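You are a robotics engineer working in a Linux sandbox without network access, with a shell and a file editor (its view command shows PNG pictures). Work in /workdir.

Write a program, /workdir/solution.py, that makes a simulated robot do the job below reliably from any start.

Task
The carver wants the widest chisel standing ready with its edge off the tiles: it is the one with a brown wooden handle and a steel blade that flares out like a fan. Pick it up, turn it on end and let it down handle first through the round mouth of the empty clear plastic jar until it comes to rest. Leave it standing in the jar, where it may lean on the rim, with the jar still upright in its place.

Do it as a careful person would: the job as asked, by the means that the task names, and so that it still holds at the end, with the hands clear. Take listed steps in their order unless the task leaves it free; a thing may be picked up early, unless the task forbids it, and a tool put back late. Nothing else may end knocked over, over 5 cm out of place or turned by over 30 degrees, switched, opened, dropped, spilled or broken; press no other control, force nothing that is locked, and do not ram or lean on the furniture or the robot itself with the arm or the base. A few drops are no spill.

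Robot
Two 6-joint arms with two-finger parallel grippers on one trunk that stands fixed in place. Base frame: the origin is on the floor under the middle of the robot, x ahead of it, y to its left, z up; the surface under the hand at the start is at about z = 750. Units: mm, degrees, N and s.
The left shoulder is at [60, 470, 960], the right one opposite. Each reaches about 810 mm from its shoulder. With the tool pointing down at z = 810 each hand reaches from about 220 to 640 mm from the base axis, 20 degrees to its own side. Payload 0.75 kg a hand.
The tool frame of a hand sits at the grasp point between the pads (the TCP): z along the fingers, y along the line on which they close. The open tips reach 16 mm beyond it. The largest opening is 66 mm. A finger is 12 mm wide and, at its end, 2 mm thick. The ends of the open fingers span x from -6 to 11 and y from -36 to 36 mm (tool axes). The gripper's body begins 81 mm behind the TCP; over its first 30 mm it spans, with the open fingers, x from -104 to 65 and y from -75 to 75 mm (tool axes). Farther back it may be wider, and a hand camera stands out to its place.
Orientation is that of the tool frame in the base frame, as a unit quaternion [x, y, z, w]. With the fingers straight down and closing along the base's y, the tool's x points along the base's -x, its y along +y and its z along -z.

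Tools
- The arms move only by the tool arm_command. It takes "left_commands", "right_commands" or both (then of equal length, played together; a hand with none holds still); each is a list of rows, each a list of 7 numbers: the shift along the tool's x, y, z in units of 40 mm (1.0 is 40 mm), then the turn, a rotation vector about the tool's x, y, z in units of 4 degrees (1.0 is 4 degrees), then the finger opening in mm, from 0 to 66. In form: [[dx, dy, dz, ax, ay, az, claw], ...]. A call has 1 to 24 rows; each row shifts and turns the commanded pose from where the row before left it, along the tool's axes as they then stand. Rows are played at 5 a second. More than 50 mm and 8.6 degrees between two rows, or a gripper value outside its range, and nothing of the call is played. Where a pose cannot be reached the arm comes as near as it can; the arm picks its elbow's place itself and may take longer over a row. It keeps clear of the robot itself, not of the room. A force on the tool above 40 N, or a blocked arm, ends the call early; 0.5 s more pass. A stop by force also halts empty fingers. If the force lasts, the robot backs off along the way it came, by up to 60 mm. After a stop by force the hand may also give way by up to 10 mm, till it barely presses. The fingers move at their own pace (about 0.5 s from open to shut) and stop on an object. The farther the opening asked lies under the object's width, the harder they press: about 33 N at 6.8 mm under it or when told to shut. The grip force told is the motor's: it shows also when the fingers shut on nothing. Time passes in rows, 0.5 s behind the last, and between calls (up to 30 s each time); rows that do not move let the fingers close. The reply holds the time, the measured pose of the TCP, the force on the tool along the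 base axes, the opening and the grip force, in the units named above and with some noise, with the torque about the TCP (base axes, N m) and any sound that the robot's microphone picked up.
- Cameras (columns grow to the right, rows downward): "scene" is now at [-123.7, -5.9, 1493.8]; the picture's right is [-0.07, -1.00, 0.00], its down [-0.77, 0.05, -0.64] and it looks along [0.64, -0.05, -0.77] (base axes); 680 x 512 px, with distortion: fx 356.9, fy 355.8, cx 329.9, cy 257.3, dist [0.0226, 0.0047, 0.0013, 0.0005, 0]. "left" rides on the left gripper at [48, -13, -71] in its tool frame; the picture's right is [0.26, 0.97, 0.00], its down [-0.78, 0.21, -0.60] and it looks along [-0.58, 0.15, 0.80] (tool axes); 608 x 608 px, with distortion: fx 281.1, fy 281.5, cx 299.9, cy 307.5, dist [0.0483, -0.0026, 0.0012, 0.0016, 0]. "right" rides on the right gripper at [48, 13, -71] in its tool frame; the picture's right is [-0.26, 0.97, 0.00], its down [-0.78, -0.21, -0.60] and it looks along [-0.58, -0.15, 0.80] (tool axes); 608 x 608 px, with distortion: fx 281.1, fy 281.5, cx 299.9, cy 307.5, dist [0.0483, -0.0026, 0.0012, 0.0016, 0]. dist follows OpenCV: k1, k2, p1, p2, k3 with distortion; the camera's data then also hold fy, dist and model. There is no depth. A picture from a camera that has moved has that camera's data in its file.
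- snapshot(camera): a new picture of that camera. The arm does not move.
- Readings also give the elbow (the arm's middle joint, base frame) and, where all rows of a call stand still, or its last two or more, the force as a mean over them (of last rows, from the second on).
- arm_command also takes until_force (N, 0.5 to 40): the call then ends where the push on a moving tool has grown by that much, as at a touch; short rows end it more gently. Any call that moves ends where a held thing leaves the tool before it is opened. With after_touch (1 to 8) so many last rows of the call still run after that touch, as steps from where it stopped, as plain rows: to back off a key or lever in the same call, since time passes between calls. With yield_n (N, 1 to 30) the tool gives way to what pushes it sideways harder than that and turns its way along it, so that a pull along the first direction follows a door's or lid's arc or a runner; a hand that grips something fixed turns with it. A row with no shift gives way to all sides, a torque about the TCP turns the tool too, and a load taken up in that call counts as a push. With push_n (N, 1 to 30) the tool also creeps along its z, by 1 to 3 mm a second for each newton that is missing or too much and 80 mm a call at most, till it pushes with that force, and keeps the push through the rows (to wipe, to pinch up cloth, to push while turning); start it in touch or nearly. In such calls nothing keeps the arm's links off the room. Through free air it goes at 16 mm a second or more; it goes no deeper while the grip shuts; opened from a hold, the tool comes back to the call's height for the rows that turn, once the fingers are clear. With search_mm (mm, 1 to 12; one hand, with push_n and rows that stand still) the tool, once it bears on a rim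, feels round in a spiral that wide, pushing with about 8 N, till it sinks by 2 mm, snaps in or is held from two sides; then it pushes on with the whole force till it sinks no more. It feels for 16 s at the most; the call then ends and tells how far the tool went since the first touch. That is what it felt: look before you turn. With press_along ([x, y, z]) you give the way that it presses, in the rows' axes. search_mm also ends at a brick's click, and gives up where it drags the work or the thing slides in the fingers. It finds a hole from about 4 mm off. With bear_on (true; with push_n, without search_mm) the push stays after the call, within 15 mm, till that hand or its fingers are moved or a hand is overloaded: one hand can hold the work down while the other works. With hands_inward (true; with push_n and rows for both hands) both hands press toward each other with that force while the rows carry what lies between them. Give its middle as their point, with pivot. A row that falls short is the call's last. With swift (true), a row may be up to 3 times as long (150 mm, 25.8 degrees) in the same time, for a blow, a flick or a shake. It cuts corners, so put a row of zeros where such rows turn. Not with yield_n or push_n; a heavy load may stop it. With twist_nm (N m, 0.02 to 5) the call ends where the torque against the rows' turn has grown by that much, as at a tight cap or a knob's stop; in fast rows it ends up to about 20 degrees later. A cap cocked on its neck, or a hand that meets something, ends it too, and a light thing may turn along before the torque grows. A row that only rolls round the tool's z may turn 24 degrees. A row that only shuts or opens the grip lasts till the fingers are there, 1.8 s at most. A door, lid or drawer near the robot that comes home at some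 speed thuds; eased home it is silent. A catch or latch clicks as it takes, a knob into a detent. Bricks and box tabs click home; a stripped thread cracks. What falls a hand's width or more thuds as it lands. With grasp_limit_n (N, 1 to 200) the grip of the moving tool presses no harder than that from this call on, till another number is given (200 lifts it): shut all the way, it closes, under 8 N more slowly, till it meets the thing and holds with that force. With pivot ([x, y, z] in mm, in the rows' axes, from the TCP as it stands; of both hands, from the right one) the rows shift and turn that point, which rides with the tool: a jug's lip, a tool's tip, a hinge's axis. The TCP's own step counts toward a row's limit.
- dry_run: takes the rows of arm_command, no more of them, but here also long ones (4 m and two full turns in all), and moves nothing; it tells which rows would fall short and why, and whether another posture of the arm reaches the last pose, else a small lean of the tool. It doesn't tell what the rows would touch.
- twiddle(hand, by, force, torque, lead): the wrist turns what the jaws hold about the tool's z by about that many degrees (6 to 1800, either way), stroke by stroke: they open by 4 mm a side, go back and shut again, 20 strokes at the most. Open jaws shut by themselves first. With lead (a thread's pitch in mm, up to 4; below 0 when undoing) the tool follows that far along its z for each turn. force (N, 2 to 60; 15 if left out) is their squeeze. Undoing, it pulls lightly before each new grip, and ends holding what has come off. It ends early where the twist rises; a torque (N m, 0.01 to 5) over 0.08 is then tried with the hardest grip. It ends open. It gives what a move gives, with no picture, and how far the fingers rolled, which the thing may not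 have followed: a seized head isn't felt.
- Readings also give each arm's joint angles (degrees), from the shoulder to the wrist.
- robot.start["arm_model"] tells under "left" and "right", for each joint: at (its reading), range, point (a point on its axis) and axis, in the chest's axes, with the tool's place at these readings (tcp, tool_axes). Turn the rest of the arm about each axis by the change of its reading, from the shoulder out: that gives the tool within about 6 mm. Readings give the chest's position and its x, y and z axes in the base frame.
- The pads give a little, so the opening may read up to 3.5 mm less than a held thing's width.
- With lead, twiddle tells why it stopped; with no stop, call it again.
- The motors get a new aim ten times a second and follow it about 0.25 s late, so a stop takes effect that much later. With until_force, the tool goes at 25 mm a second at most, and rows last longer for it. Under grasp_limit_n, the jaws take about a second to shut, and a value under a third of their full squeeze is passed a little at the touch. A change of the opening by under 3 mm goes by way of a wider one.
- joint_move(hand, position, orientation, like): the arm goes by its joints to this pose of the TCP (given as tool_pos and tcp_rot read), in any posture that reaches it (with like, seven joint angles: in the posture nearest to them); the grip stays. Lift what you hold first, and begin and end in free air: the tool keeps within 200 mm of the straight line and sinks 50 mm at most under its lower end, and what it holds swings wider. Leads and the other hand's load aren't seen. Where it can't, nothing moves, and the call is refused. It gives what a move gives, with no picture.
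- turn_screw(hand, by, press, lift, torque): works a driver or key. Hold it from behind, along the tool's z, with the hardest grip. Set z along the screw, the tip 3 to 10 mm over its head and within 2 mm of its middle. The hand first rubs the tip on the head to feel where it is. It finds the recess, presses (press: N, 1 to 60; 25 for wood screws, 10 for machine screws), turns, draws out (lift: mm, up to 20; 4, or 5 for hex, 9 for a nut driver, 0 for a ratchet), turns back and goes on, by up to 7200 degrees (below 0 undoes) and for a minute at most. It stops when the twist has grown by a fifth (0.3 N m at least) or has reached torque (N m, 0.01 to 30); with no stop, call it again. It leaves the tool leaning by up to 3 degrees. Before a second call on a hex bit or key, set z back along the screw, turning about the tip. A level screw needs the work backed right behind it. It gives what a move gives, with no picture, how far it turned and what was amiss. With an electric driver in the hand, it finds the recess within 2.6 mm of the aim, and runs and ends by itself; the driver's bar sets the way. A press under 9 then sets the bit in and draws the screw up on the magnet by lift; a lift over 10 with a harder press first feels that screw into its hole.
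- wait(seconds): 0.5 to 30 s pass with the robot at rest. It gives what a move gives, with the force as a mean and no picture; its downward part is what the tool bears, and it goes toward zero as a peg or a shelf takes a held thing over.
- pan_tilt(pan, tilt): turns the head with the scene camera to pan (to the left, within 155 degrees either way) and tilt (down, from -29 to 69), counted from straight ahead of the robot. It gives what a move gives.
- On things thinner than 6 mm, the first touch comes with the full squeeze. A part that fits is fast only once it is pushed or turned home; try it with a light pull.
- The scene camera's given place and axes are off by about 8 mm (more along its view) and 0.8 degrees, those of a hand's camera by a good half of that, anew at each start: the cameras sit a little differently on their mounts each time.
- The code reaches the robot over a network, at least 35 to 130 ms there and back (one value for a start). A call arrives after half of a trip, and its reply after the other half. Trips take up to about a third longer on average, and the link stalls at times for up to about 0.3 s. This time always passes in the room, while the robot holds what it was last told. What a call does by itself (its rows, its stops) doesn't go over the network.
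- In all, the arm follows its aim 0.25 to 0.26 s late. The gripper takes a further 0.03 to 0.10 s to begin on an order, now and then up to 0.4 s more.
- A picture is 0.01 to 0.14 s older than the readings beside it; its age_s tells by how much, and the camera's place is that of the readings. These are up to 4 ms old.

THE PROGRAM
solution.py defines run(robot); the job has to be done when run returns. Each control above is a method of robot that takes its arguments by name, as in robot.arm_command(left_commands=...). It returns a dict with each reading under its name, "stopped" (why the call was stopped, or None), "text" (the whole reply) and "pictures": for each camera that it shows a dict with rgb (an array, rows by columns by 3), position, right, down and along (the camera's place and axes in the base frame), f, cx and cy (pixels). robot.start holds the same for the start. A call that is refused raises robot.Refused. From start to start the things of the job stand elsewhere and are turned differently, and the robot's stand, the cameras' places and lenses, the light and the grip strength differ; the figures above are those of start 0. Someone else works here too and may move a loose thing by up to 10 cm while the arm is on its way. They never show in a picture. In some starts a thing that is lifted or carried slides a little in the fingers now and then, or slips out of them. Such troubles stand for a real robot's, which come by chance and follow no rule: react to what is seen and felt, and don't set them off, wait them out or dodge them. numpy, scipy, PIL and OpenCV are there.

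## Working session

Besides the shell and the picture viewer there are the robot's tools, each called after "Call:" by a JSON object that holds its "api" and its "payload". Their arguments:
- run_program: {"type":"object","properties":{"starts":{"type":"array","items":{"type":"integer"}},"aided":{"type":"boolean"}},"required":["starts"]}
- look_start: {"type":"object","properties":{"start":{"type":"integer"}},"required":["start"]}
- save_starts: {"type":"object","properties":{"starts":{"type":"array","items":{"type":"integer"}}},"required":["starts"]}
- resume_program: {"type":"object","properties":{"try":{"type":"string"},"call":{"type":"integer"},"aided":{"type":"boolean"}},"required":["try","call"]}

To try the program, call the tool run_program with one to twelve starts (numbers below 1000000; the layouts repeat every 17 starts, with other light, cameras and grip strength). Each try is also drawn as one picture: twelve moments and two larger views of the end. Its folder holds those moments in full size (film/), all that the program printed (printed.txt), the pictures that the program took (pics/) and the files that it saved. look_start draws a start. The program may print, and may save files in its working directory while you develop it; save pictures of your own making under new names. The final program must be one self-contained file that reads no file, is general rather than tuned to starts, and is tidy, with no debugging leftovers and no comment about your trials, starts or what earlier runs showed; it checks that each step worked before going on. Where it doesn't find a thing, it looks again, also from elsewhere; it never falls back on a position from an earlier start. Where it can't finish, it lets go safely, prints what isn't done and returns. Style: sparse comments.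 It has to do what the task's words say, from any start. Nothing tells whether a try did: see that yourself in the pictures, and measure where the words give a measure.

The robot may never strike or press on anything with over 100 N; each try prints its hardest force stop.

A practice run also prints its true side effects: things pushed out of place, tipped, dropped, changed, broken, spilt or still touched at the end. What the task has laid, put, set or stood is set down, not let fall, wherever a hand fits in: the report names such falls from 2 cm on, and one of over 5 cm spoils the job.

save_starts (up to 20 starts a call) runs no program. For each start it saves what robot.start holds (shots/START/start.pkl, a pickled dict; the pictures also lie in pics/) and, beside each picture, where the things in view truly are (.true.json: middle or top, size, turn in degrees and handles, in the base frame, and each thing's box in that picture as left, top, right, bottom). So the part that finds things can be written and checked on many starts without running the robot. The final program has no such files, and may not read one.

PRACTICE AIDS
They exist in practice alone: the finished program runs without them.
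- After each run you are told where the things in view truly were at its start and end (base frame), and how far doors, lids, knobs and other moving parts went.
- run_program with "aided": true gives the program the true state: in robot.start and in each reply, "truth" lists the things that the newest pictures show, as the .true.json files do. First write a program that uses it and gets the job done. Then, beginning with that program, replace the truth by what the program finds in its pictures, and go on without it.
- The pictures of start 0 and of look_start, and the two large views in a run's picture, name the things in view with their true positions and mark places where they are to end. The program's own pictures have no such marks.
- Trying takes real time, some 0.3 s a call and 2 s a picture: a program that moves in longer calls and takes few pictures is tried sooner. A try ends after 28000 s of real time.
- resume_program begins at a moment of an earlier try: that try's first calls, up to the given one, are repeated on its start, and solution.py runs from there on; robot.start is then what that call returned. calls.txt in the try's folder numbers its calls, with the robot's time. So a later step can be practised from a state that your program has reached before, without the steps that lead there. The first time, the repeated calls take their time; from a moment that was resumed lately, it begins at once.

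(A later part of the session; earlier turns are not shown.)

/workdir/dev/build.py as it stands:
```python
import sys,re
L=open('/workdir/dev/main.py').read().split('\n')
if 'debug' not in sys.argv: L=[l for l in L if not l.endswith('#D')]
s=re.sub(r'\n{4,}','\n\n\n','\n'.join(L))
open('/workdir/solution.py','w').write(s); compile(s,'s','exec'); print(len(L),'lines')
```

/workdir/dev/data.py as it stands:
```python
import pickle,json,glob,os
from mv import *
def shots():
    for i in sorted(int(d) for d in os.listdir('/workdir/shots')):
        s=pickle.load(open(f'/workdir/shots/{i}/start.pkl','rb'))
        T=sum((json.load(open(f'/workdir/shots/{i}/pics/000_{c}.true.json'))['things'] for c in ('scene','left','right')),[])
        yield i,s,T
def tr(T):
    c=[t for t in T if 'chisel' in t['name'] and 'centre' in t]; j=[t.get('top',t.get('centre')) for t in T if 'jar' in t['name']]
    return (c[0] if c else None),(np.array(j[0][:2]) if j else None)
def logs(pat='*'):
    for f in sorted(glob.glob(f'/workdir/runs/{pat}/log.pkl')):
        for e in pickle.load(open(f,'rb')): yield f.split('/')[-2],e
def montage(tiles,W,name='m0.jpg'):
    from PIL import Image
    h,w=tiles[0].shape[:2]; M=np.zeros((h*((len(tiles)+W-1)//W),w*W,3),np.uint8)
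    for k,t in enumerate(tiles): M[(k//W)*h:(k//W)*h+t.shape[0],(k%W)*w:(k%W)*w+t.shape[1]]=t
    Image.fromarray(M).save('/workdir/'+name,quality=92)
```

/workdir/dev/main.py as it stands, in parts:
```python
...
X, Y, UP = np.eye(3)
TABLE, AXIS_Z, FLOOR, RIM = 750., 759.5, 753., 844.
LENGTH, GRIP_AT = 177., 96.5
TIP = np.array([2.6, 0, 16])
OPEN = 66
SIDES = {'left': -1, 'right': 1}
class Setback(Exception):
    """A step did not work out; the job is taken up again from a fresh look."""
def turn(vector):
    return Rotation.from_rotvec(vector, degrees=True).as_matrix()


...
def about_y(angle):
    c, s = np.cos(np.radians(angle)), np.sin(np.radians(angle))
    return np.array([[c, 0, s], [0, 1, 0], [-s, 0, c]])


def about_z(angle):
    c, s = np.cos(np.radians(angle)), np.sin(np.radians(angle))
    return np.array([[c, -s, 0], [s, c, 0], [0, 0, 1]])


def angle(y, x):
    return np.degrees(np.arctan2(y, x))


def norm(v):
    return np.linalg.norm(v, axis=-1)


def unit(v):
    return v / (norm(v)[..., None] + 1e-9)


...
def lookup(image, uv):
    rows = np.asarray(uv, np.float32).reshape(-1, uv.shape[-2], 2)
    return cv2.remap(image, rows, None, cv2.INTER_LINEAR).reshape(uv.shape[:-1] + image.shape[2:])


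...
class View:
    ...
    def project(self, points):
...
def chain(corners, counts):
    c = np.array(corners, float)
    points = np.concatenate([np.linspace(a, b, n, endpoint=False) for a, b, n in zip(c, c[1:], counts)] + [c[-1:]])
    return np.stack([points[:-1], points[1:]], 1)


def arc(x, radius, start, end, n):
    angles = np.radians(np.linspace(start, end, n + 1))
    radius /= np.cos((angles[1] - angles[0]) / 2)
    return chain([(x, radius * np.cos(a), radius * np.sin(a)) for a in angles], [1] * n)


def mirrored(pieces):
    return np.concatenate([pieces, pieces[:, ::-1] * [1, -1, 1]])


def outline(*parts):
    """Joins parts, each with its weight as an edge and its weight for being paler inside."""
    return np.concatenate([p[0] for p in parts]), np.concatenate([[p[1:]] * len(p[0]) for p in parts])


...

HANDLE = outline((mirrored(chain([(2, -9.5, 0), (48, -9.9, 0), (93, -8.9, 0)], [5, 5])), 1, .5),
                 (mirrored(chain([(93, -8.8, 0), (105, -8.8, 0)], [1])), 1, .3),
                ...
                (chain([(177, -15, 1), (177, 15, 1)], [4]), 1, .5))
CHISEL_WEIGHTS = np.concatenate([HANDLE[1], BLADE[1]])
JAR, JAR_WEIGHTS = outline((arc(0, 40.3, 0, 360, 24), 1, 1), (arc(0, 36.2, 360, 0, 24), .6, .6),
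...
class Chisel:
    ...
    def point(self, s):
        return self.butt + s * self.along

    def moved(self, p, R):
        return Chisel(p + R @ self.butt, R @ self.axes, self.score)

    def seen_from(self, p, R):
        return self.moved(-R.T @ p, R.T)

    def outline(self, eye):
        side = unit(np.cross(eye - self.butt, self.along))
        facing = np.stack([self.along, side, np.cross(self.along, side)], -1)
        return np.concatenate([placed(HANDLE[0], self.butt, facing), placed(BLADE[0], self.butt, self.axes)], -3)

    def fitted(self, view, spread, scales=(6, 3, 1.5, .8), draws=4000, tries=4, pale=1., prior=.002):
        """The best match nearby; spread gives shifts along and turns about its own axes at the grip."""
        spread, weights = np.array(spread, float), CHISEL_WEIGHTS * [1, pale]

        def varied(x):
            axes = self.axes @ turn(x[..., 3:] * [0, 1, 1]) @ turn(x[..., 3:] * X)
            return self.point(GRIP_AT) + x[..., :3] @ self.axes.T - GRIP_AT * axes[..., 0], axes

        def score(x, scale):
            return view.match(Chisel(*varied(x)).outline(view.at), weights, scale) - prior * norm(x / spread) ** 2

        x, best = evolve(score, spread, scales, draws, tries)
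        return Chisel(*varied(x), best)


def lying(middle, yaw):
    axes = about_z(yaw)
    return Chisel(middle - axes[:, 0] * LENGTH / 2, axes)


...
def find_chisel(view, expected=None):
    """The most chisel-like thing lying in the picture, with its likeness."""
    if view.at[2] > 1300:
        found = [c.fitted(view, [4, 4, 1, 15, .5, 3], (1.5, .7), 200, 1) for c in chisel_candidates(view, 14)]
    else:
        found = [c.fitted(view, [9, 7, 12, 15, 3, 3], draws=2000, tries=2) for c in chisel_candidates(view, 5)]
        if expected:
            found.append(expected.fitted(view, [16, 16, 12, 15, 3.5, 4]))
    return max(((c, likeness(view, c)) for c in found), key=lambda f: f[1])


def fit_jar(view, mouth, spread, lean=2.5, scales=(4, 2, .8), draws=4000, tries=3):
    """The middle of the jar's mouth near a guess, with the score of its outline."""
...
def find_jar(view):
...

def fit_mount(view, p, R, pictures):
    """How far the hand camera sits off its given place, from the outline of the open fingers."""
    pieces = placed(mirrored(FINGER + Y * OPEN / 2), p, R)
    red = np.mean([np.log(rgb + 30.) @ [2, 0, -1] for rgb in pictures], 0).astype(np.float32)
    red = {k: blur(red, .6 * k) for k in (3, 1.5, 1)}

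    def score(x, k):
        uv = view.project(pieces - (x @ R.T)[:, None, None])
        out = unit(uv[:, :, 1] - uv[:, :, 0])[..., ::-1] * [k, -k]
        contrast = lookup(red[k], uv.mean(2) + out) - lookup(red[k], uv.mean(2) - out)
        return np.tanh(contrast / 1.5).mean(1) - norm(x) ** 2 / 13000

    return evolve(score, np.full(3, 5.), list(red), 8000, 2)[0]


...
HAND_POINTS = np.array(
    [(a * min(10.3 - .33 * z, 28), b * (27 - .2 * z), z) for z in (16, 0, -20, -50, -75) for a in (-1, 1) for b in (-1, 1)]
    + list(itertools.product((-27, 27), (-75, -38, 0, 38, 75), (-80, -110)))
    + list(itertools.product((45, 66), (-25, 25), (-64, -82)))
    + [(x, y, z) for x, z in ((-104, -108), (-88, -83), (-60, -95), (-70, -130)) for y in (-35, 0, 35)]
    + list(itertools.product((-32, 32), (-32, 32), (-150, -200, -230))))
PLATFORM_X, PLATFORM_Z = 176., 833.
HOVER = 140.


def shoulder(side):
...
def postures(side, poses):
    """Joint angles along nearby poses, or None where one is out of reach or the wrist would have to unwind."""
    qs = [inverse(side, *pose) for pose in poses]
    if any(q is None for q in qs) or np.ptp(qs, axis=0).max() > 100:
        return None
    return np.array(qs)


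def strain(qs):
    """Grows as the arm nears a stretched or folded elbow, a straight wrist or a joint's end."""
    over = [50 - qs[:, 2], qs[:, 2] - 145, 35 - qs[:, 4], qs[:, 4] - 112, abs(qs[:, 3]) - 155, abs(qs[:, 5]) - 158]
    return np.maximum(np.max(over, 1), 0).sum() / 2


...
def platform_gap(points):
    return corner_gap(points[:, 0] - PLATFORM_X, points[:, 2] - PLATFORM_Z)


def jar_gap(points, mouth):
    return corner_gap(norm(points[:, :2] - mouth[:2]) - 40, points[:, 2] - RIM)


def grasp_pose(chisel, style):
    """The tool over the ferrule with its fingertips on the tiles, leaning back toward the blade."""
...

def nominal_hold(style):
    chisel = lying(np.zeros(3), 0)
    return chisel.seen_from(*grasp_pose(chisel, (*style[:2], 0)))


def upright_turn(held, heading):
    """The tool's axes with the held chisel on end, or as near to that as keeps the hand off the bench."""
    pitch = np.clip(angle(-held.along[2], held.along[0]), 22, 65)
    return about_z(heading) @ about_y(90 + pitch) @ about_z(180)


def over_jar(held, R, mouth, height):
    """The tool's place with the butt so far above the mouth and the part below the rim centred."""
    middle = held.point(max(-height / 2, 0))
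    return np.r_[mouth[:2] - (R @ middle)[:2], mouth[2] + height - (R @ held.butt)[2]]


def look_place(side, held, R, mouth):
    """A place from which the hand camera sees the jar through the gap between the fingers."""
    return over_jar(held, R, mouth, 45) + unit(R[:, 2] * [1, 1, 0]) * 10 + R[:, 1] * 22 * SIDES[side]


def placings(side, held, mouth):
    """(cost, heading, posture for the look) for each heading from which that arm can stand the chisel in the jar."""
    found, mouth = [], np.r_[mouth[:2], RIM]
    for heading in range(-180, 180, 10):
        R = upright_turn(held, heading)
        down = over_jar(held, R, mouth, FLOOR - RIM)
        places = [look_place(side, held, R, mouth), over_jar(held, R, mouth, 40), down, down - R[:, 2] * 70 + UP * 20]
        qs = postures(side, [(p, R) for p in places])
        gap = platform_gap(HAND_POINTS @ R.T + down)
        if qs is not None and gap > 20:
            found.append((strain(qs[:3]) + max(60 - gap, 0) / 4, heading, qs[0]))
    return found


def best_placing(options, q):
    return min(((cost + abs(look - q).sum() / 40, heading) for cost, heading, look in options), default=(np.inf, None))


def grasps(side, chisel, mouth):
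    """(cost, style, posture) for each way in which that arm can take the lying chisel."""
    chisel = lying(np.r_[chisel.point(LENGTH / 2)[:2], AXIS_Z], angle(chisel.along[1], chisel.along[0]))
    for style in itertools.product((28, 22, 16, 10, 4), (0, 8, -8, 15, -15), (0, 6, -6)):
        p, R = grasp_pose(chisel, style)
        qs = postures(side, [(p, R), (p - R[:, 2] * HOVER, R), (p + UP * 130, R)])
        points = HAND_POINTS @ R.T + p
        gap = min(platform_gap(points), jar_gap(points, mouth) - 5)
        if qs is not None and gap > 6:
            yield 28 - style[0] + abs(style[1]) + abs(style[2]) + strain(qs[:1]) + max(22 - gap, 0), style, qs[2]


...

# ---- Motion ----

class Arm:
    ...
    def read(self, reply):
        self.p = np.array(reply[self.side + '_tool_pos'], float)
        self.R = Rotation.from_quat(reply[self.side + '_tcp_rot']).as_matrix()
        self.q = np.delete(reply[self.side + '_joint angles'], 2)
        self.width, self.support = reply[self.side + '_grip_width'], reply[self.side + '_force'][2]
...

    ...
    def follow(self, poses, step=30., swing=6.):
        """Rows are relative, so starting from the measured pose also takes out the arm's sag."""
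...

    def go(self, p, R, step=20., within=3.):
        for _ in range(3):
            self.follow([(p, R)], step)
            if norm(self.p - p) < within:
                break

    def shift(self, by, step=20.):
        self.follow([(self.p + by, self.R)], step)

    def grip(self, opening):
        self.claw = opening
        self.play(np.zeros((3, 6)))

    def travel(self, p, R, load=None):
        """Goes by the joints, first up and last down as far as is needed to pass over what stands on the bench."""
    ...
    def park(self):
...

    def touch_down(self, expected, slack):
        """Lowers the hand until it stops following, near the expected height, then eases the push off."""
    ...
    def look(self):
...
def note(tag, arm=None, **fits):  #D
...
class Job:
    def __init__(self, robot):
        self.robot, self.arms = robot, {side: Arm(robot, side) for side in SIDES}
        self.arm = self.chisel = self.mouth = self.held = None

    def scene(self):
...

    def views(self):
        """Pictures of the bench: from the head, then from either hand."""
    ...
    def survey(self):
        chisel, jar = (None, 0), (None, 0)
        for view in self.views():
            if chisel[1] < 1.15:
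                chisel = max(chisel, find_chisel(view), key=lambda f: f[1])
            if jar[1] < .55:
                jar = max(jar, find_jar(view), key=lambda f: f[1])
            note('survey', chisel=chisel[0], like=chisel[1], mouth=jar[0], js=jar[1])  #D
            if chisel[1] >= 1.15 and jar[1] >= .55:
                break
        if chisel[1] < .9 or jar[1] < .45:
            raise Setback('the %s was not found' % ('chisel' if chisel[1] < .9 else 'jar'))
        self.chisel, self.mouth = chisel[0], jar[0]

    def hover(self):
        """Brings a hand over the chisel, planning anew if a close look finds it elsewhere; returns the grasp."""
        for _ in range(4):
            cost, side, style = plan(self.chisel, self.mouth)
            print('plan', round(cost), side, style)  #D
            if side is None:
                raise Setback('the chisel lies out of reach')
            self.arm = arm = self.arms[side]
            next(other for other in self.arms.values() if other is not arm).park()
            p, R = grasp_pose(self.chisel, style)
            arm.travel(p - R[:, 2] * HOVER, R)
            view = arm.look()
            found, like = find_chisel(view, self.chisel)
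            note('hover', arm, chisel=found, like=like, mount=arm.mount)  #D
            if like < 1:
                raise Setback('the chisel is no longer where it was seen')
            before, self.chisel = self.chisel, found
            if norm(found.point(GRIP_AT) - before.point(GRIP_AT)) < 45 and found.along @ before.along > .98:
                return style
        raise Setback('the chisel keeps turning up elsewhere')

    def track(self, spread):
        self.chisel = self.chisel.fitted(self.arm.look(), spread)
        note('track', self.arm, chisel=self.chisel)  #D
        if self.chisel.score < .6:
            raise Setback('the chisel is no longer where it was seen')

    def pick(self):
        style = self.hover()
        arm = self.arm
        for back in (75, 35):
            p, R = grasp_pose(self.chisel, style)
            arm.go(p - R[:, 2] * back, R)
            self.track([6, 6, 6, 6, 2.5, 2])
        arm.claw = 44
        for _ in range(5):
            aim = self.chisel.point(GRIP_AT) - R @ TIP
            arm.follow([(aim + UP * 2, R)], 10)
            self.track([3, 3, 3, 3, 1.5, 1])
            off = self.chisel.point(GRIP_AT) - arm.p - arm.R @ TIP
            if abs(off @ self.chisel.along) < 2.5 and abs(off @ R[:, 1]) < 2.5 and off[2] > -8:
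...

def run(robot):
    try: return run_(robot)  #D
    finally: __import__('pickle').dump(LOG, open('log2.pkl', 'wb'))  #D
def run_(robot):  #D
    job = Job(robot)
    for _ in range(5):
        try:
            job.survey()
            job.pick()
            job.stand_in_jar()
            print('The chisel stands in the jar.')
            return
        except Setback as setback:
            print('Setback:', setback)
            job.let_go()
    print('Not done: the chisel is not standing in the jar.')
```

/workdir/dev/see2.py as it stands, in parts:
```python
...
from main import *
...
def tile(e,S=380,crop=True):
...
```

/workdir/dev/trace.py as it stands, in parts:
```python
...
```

```bash
cd /workdir/dev
python - <<'E'
s=open('main.py').read()
def rep(a,b,n=1):
    global s
    assert s.count(a)>=1,a
    s=s.replace(a,b) if n==0 else s.replace(a,b,n)
def between(a,b,new):
    global s
    i=s.index(a); j=s.index(b,i); s=s[:i]+new+s[j:]
rep("LENGTH, GRIP_AT = 177., 96.5","LENGTH, GRIP_AT = 177., 97.")
between("HANDLE = outline(","CHISEL_WEIGHTS =",'''HANDLE = outline((mirrored(chain([(2, -9.8, 0), (48, -9.9, 0), (94, -9, 0)], [4, 5])), 1, .5),
                 (mirrored(chain([(94, -8.5, 0), (104.4, -8.5, 0)], [2])), 1, .3),
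                 (arc(0, 8.9, 20, 160, 4), 1, .5), (arc(94, 8.5, 15, 165, 5), .8, 0),
                 (arc(104.4, 8.5, 15, 165, 5), .5, 0), (mirrored(arc(104.4, 8.5, 180, 240, 2)), 1, 0))
BLADE = outline((mirrored(chain([(109, -3, 1.5), (124.5, -3, 1.5), (172, -14.1, 1.5), (177, -15, 1)], [3, 8, 1])), 1, 1),
                (chain([(172, -14.1, 1.5), (172, 14.1, 1.5)], [4]), .7, .3),
                (chain([(177, -15, 1), (177, 15, 1)], [4]), 1, .5))
''')
between("    def fitted(","        def score(x, scale):",'''    def fitted(self, view, spread, scales=(6, 3, 1.5, .8), draws=4000, tries=4, pale=1., prior=.003):
        """The best match nearby. spread: the grip's shift up, across and into the picture; roll, pitch and yaw."""
        spread, weights = np.array(spread, float), CHISEL_WEIGHTS * [1, pale]
        ray = unit(self.point(GRIP_AT) - view.at)
        across = unit(np.cross(ray, self.along))
        ways = np.array([np.cross(ray, across), across, ray])

        def varied(x):
            axes = self.axes @ turn(x[..., 3:] * [0, 1, 1]) @ turn(x[..., 3:] * X)
            return self.point(GRIP_AT) + x[..., :3] @ ways - GRIP_AT * axes[..., 0], axes

''')
rep("c.fitted(view, [4, 4, 1, 15, .5, 3], (1.5, .7), 200, 1)","c.fitted(view, [4, 4, 3, 15, .5, 3], (1.5, .7), 200, 1)")
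rep("c.fitted(view, [9, 7, 12, 15, 3, 3], draws=2000, tries=2)","c.fitted(view, [6, 6, 16, 15, 3.5, 3], draws=2000, tries=2)")
rep("expected.fitted(view, [16, 16, 12, 15, 3.5, 4])","expected.fitted(view, [16, 16, 18, 15, 3.5, 4])")
rep("def fit_mount(",'''def clutter(view, points):
    """The share of the points that the picture does not show in front of bare red tile."""
    rgb = lookup(view.rgb, view.project(points)[None])[0] + 10.
    return np.mean((rgb[:, 0] < 1.25 * rgb[:, 1]) | (rgb[:, 0] < 60))


def fit_mount(''')
rep("HOVER = 140.","HOVER, NEAR = np.array([[25, 0, -140], [28, 0, -45]])")
between("def nominal_hold","def upright_turn",'''def nominal_hold(pitch):
    chisel = lying(np.zeros(3), 0)
    return chisel.seen_from(*grasp_pose(chisel, (pitch, 0, 0)))


def pitch_of(held):
    return angle(-held.along[2], held.along[0])


''')
rep("pitch = np.clip(angle(-held.along[2], held.along[0]), 22, 65)\n    return about_z(heading) @ about_y(90 + pitch) @ about_z(180)","return about_z(heading) @ about_y(90 + np.clip(pitch_of(held), 22, 65)) @ about_z(180)")
rep("down, down - R[:, 2] * 70 + UP * 20]","down, down + retreat(R)]")
rep("def placings(",'''def retreat(R):
    return UP * 30 - R[:, 2] * 70


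def placings(''')
between("def grasps(","# ---- Motion",'''def grasps(side, chisel, mouth, styles):
    """(cost, style, posture) for each way in which that arm can take the lying chisel."""
    chisel = lying(np.r_[chisel.point(LENGTH / 2)[:2], AXIS_Z], angle(chisel.along[1], chisel.along[0]))
    for style in styles:
        p, R = grasp_pose(chisel, style)
        qs = postures(side, [(p + way, R) for way in (0, R @ NEAR, R @ HOVER, UP * 130)])
        if qs is not None:
            points = np.vstack([HAND_POINTS, HAND_POINTS + NEAR]) @ R.T + p
            gap = min(platform_gap(points), jar_gap(points, mouth) - 5)
            if gap > 6:
                yield norm(np.subtract(style, STYLES[0])) + strain(qs[:1]) + max(22 - gap, 0), style, qs[3]


def plan(chisel, mouth):
    """(side, style, whether that arm can go on to the jar) for the easiest way to take the chisel."""
    found = []
    for side in SIDES:
        options = {pitch: placings(side, nominal_hold(pitch), mouth) for pitch in PITCHES if pitch > 8}
        for cost, style, q in grasps(side, chisel, mouth, STYLES):
            onward = best_placing(options.get(style[0], []), q)[0]
            found.append((cost + min(onward, DETOUR), side, style, onward < DETOUR))
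    if not found:
        raise Setback('the chisel lies out of reach')
    print('plan', min(found))  #D
    return min(found)[1:]


def resting_pose(side, held, mouth, view, origin):
    """Where that arm can lay the chisel on bare tiles, if possible so that it can go from there into the jar."""
    able = [other for other in SIDES if best_placing(placings(other, nominal_hold(PITCHES[0]), mouth), 0)[0] < DETOUR]
    strip = np.array(list(itertools.product(range(-20, 200, 10), range(-40, 41, 10), [0])))
    best = np.inf, None
    for x, y, yaw in itertools.product(range(300, 460, 40), range(-280, 300, 40), range(0, 360, 20)):
        chisel = lying(np.array([x, y, AXIS_Z]), yaw)
        ground = strip @ chisel.axes.T + chisel.butt
        style = pitch_of(held), 0, 0
        mine = [g[0] for g in grasps(side, chisel, mouth, [style])] if jar_gap(ground, mouth) > 20 else []
        if mine:
            onward = min((g[0] for other in able for g in grasps(other, chisel, mouth, STYLES[:1])), default=DETOUR)
            cost = mine[0] + onward + 100 * clutter(view, ground) + norm(chisel.point(GRIP_AT) - origin) / 40
            if cost < best[0]:
                best = cost, (chisel, style)
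    if best[1] is None:
        raise Setback('there is no place to lay the chisel down')
    print('rest', round(best[0]), best[1][0].point(88.5), best[1][0].along, able)  #D
    return best[1]


''')
rep("PLATFORM_X, PLATFORM_Z = 176., 833.",'''PLATFORM_X, PLATFORM_Z = 176., 833.
PITCHES = 28, 22, 16, 10, 0, -12
STYLES = list(itertools.product(PITCHES, (0, 8, -8, 15, -15), (0, 6, -6)))
DETOUR = 45''')
rep("cost + abs(look - q).sum() / 40, heading","cost + abs(look - q).sum() / 50, heading")
between("    def go(self","    def shift(",'''    def go(self, p, R, step=20., within=3.):
        for n in range(6):
            self.follow([(p, R)], step)
            if norm(self.p - p) < within:
                break
        if n > 2: print('   go', n + 1, self.p - p)  #D

''')
rep("    def grip(self, opening):",'''    def rise(self, by):
        """The joints stick on turning back, so the first step is a long one."""
        goal = self.p[2] + by
        for _ in range(4):
            self.shift(UP * (goal - self.p[2] + 18), 40)
            if self.p[2] > goal - 4:
                return
        raise Setback('the hand could not be raised')

    def grip(self, opening):''')
between("    def hover(self):","def run(robot):",'''    def hover(self):
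        """Brings a hand over the chisel, planning anew if a close look finds it elsewhere."""
        for _ in range(4):
            side, style, direct = plan(self.chisel, self.mouth)
            self.arm = arm = self.arms[side]
            next(other for other in self.arms.values() if other is not arm).park()
            p, R = grasp_pose(self.chisel, style)
            arm.travel(p + R @ HOVER, R)
            found, like = find_chisel(arm.look(), self.chisel)
            note('hover', arm, chisel=found, like=like, mount=arm.mount)  #D
            if like < 1:
                raise Setback('the chisel is no longer where it was seen')
            before, self.chisel = self.chisel, found
            if norm(found.point(GRIP_AT) - before.point(GRIP_AT)) < 45 and found.along @ before.along > .98:
                return style, direct
        raise Setback('the chisel keeps turning up elsewhere')

    def track(self, spread):
        self.chisel = self.chisel.fitted(self.arm.look(), spread, prior=.005)
        note('track', self.arm, chisel=self.chisel, at=self.chisel.point(GRIP_AT))  #D
        if self.chisel.score < .5:
            raise Setback('the chisel is no longer where it was seen')

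    def pick(self, style):
        arm = self.arm
        for way in ((HOVER + NEAR) / 2, NEAR):
            p, R = grasp_pose(self.chisel, style)
            arm.go(p + R @ way, R)
            self.track([5, 5, 10, 8, 3, 2])
        arm.claw = 44
        for _ in range(4):
            arm.go(self.chisel.point(GRIP_AT) - R @ TIP + UP * 4, R, 12, 2)
            self.track([3, 3, 1.2, 3, 1.5, 1])
            off = self.chisel.point(GRIP_AT) - arm.p - arm.R @ TIP
            if norm(off[:2]) < 3 and off[2] > -9:
                break
        if norm(off[:2]) > 6:
            raise Setback('the hand could not be lined up with the chisel')
        arm.grip(25)
        arm.touch_down(arm.p[2] + off[2] - 6, 14)
        self.track([3, 3, 1.2, 3, 1.5, 1])  #D
        pitch = pitch_of(self.chisel.seen_from(arm.p, arm.R))
        arm.grip(0)
        if not 14 < arm.width < 21:
            raise Setback('the fingers did not close on the handle')
        arm.holding, self.held = True, nominal_hold(pitch)
        arm.shift(UP * 50, 10)
        self.check_hold(arm.look())
        arm.shift(UP * (900 - arm.p[2]))

    def check_hold(self, view):
        """Follows the chisel in the fingers; a slide is believed only if it explains the picture clearly better."""
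        arm = self.arm
        before = self.held.moved(arm.p, arm.R)
        near = before.fitted(view, [1, 1, .5, 4, 1.5, .7], pale=.4, prior=.005)
        far = before.fitted(view, [3, 1.2, 2, 15, 12, 1.5], (8, 4, 2, .8), tries=6, pale=.4, prior=.005)
        self.held = (far if far.score > near.score + .06 else near).seen_from(arm.p, arm.R)
        note('hold', arm, held=self.held.moved(arm.p, arm.R), near=near.score, far=far.score, w=arm.width)  #D

    def lay_down(self):
        arm = self.arm
        if self.held.moved(arm.p, arm.R).butt[2] < RIM + 20:
            arm.rise(RIM + 30 - self.held.moved(arm.p, arm.R).butt[2])
        chisel, style = resting_pose(arm.side, self.held, self.mouth, self.overview, arm.p)
        R = grasp_pose(chisel, style)[1]
        p = chisel.point(GRIP_AT) - R @ self.held.point(GRIP_AT)
        arm.travel(p + UP * 130, R, self.held)
        arm.go(p + UP * 22, R)
        arm.touch_down(p[2], 26)
        self.let_go()

    def let_go(self):
        arm = self.arm
        arm.holding = False
        arm.grip(max(arm.claw, 36))
        if arm.p[2] < 900:
            arm.rise(min(900 - arm.p[2], 40))
            arm.shift(UP * max(900 - arm.p[2], 0))
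        arm.grip(OPEN)

    def reach_jar(self):
        """Turns the chisel on end and finds the jar's mouth from above; returns the heading of the hand."""
        arm = self.arm
        for _ in range(4):
            cost, heading = best_placing(placings(arm.side, self.held, self.mouth), arm.q)
            print('placing', round(min(cost, 999)), heading)  #D
            if heading is None or pitch_of(self.held) < 0:
                raise Setback('the hand cannot bring the chisel into the jar as it holds it')
            R = upright_turn(self.held, heading)
            arm.travel(look_place(arm.side, self.held, R, self.mouth), R, self.held)
            view = arm.look()
            self.check_hold(view)
            mouth, score = fit_jar(view, np.r_[self.mouth[:2], RIM], [18, 18, 7], tries=5)
            note('look', mouth=mouth, js=score, was=self.mouth)  #D
            if score > .42:
                self.mouth = mouth
                return heading
            self.mouth = self.find_jar_again()
        raise Setback('the jar was not found under the hand')

    def find_jar_again(self):
        arm = self.arm
        mouth, score = find_jar(self.scene())
        note('again', mouth=mouth, js=score)  #D
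        if score < .55:
            arm.travel(np.array([330, -400 * SIDES[arm.side], 960.]), about_y(170), self.held)
            mouth, score = find_jar(self.scene())
            note('again', mouth=mouth, js=score)  #D
        if score < .5:
            raise Setback('the jar was not found')
        return mouth

    def line_up(self, heading):
        """Centres the butt just over the mouth; False if the jar is no longer seen there."""
        arm = self.arm
        for height in (40, 18, 18, 18):
            R = upright_turn(self.held, heading)
            arm.go(over_jar(self.held, R, self.mouth, height), R)
            view = arm.look()
            self.check_hold(view)
            self.mouth, score = fit_jar(view, self.mouth, [5, 5, 3])
            off = norm((over_jar(self.held, arm.R, self.mouth, 0) - arm.p)[:2])
            note('line', mouth=self.mouth, js=score, off=off)  #D
            if score < .25:
                return False
            if height < 20 and off < 6:
                break
        return off < 10

    def stand_in_jar(self):
        arm = self.arm
        if not any(self.line_up(self.reach_jar()) for _ in range(3)):
            raise Setback('the chisel could not be lined up with the jar')
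        R = arm.R
        for height in (-20, -50, -75):
            arm.follow([(over_jar(self.held, R, self.mouth, height), R)], 10)
        arm.touch_down(over_jar(self.held, R, self.mouth, FLOOR - RIM)[2], 22)
        self.check_hold(arm.look())  #D
        arm.holding = False
        arm.grip(30)
        arm.rise(12)
        arm.grip(50)
        arm.shift(retreat(R) - UP * 12, 10)
        arm.look(); note('back')  #D
        arm.claw = OPEN
        arm.shift(UP * 50)
        arm.look(); note('end')  #D
        arm.park()
        self.scene(); note('end')  #D

    def attempt(self):
        self.survey()
        style, direct = self.hover()
        self.pick(style)
        if direct:
            self.stand_in_jar()
        else:
            self.lay_down()
        return direct

    def recover(self):
        for _ in range(3):
            try:
                if self.arm:
                    self.lay_down() if self.arm.holding else self.let_go()
                return
            except Setback as setback:
                print('Setback:', setback)


''')
rep('''        for view in self.views():
''','''        for n, view in enumerate(self.views()):
            if n == 0:
                self.overview = view
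''')
rep("self.arm = self.chisel = self.mouth = self.held = None","self.arm = self.overview = self.chisel = self.mouth = self.held = None")
between("    job = Job(robot)","    print('Not done",'''    job = Job(robot)
    for _ in range(8):
        try:
            if job.attempt():
                print('The chisel stands in the jar.')
                return
        except Setback as setback:
            print('Setback:', setback)
            job.recover()
''')
open('main.py','w').write(s)
E
cat > t23.py <<'E'
from main import *
import main,data,time
main.print=lambda *a,**k:None
rng=np.random.default_rng(0)
for i,s,T in data.shots():
    if i>16: break
    c,j=data.tr(T); o=[]; m0=np.r_[j,RIM]; ch=lying(np.r_[c['centre'][:2],AXIS_Z],c['yaw']); P=plan(ch,m0)
    if not P[2]:
        t=time.time(); r=resting_pose(P[0],nominal_hold(P[1][0]),m0,View(s['pictures']['scene']),ch.point(97)); print('rest',r[0].point(88.5),r[0].along,plan(r[0],m0),time.time()-t)
    for what in ('noise','chisel','jar'):
      k=''
      for _ in range(8):
        a=rng.uniform(0,360); d=about_z(a)[:,0]*rng.uniform(40,100)
        e=rng.normal(size=(2,3))*[9,9,0]
        ch=lying(np.r_[c['centre'][:2],AXIS_Z]+e[0]+d*(what=='chisel'),c['yaw']+rng.normal()*(20 if what=='chisel' else 2)); m=m0+e[1]+d*(what=='jar')
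        if min(ch.butt[0],ch.point(177)[0])<150: continue
        try: k+='.' if plan(ch,m)[2] else 'r'
        except Setback: k+='X'
      o.append(k)
    print(i,P,o)
E
python t23.py; python build.py debug
```

```text
0 ('left', (28, 0, 0), np.True_) ['........', '........', '........']
1 ('left', (28, 8, 0), np.True_) ['........', '........', '........']
2 ('right', (28, -15, -6), np.True_) ['........', '.X......', 'r.......']
3 ('left', (28, -8, 0), np.True_) ['........', 'r..r....', '.......X']
4 ('right', (16, 0, 0), np.True_) ['........', '.....r..', '........']
5 ('left', (16, -8, -6), np.True_) ['........', 'X.....X.', '.....X..']
6 ('left', (28, 0, 0), np.True_) ['........', '........', 'rr...r..']
7 ('left', (28, 0, 0), np.True_) ['........', '........', '........']
8 ('left', (22, 15, 6), np.True_) ['........', '....rr.', '........']
9 ('left', (28, 0, 0), np.True_) ['........', '........', '........']
10 ('left', (22, 8, 6), np.True_) ['.r...r..', 'rrrr...', '.r.rrrrr']
11 ('right', (22, 0, -6), np.True_) ['........', '.XX...X.', 'r.....r.']
12 ('left', (16, 0, 0), np.True_) ['........', '....r...', '........']
13 ('right', (22, 0, 6), np.True_) ['........', '..r.....', '........']
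14 ('left', (16, -15, 0), np.True_) ['........', 'X.X...Xr', '........']
15 ('right', (22, 0, 0), np.True_) ['........', '........', '........']
16 ('left', (28, 0, 0), np.True_) ['........', '.......X', '....X...']
847 lines
```

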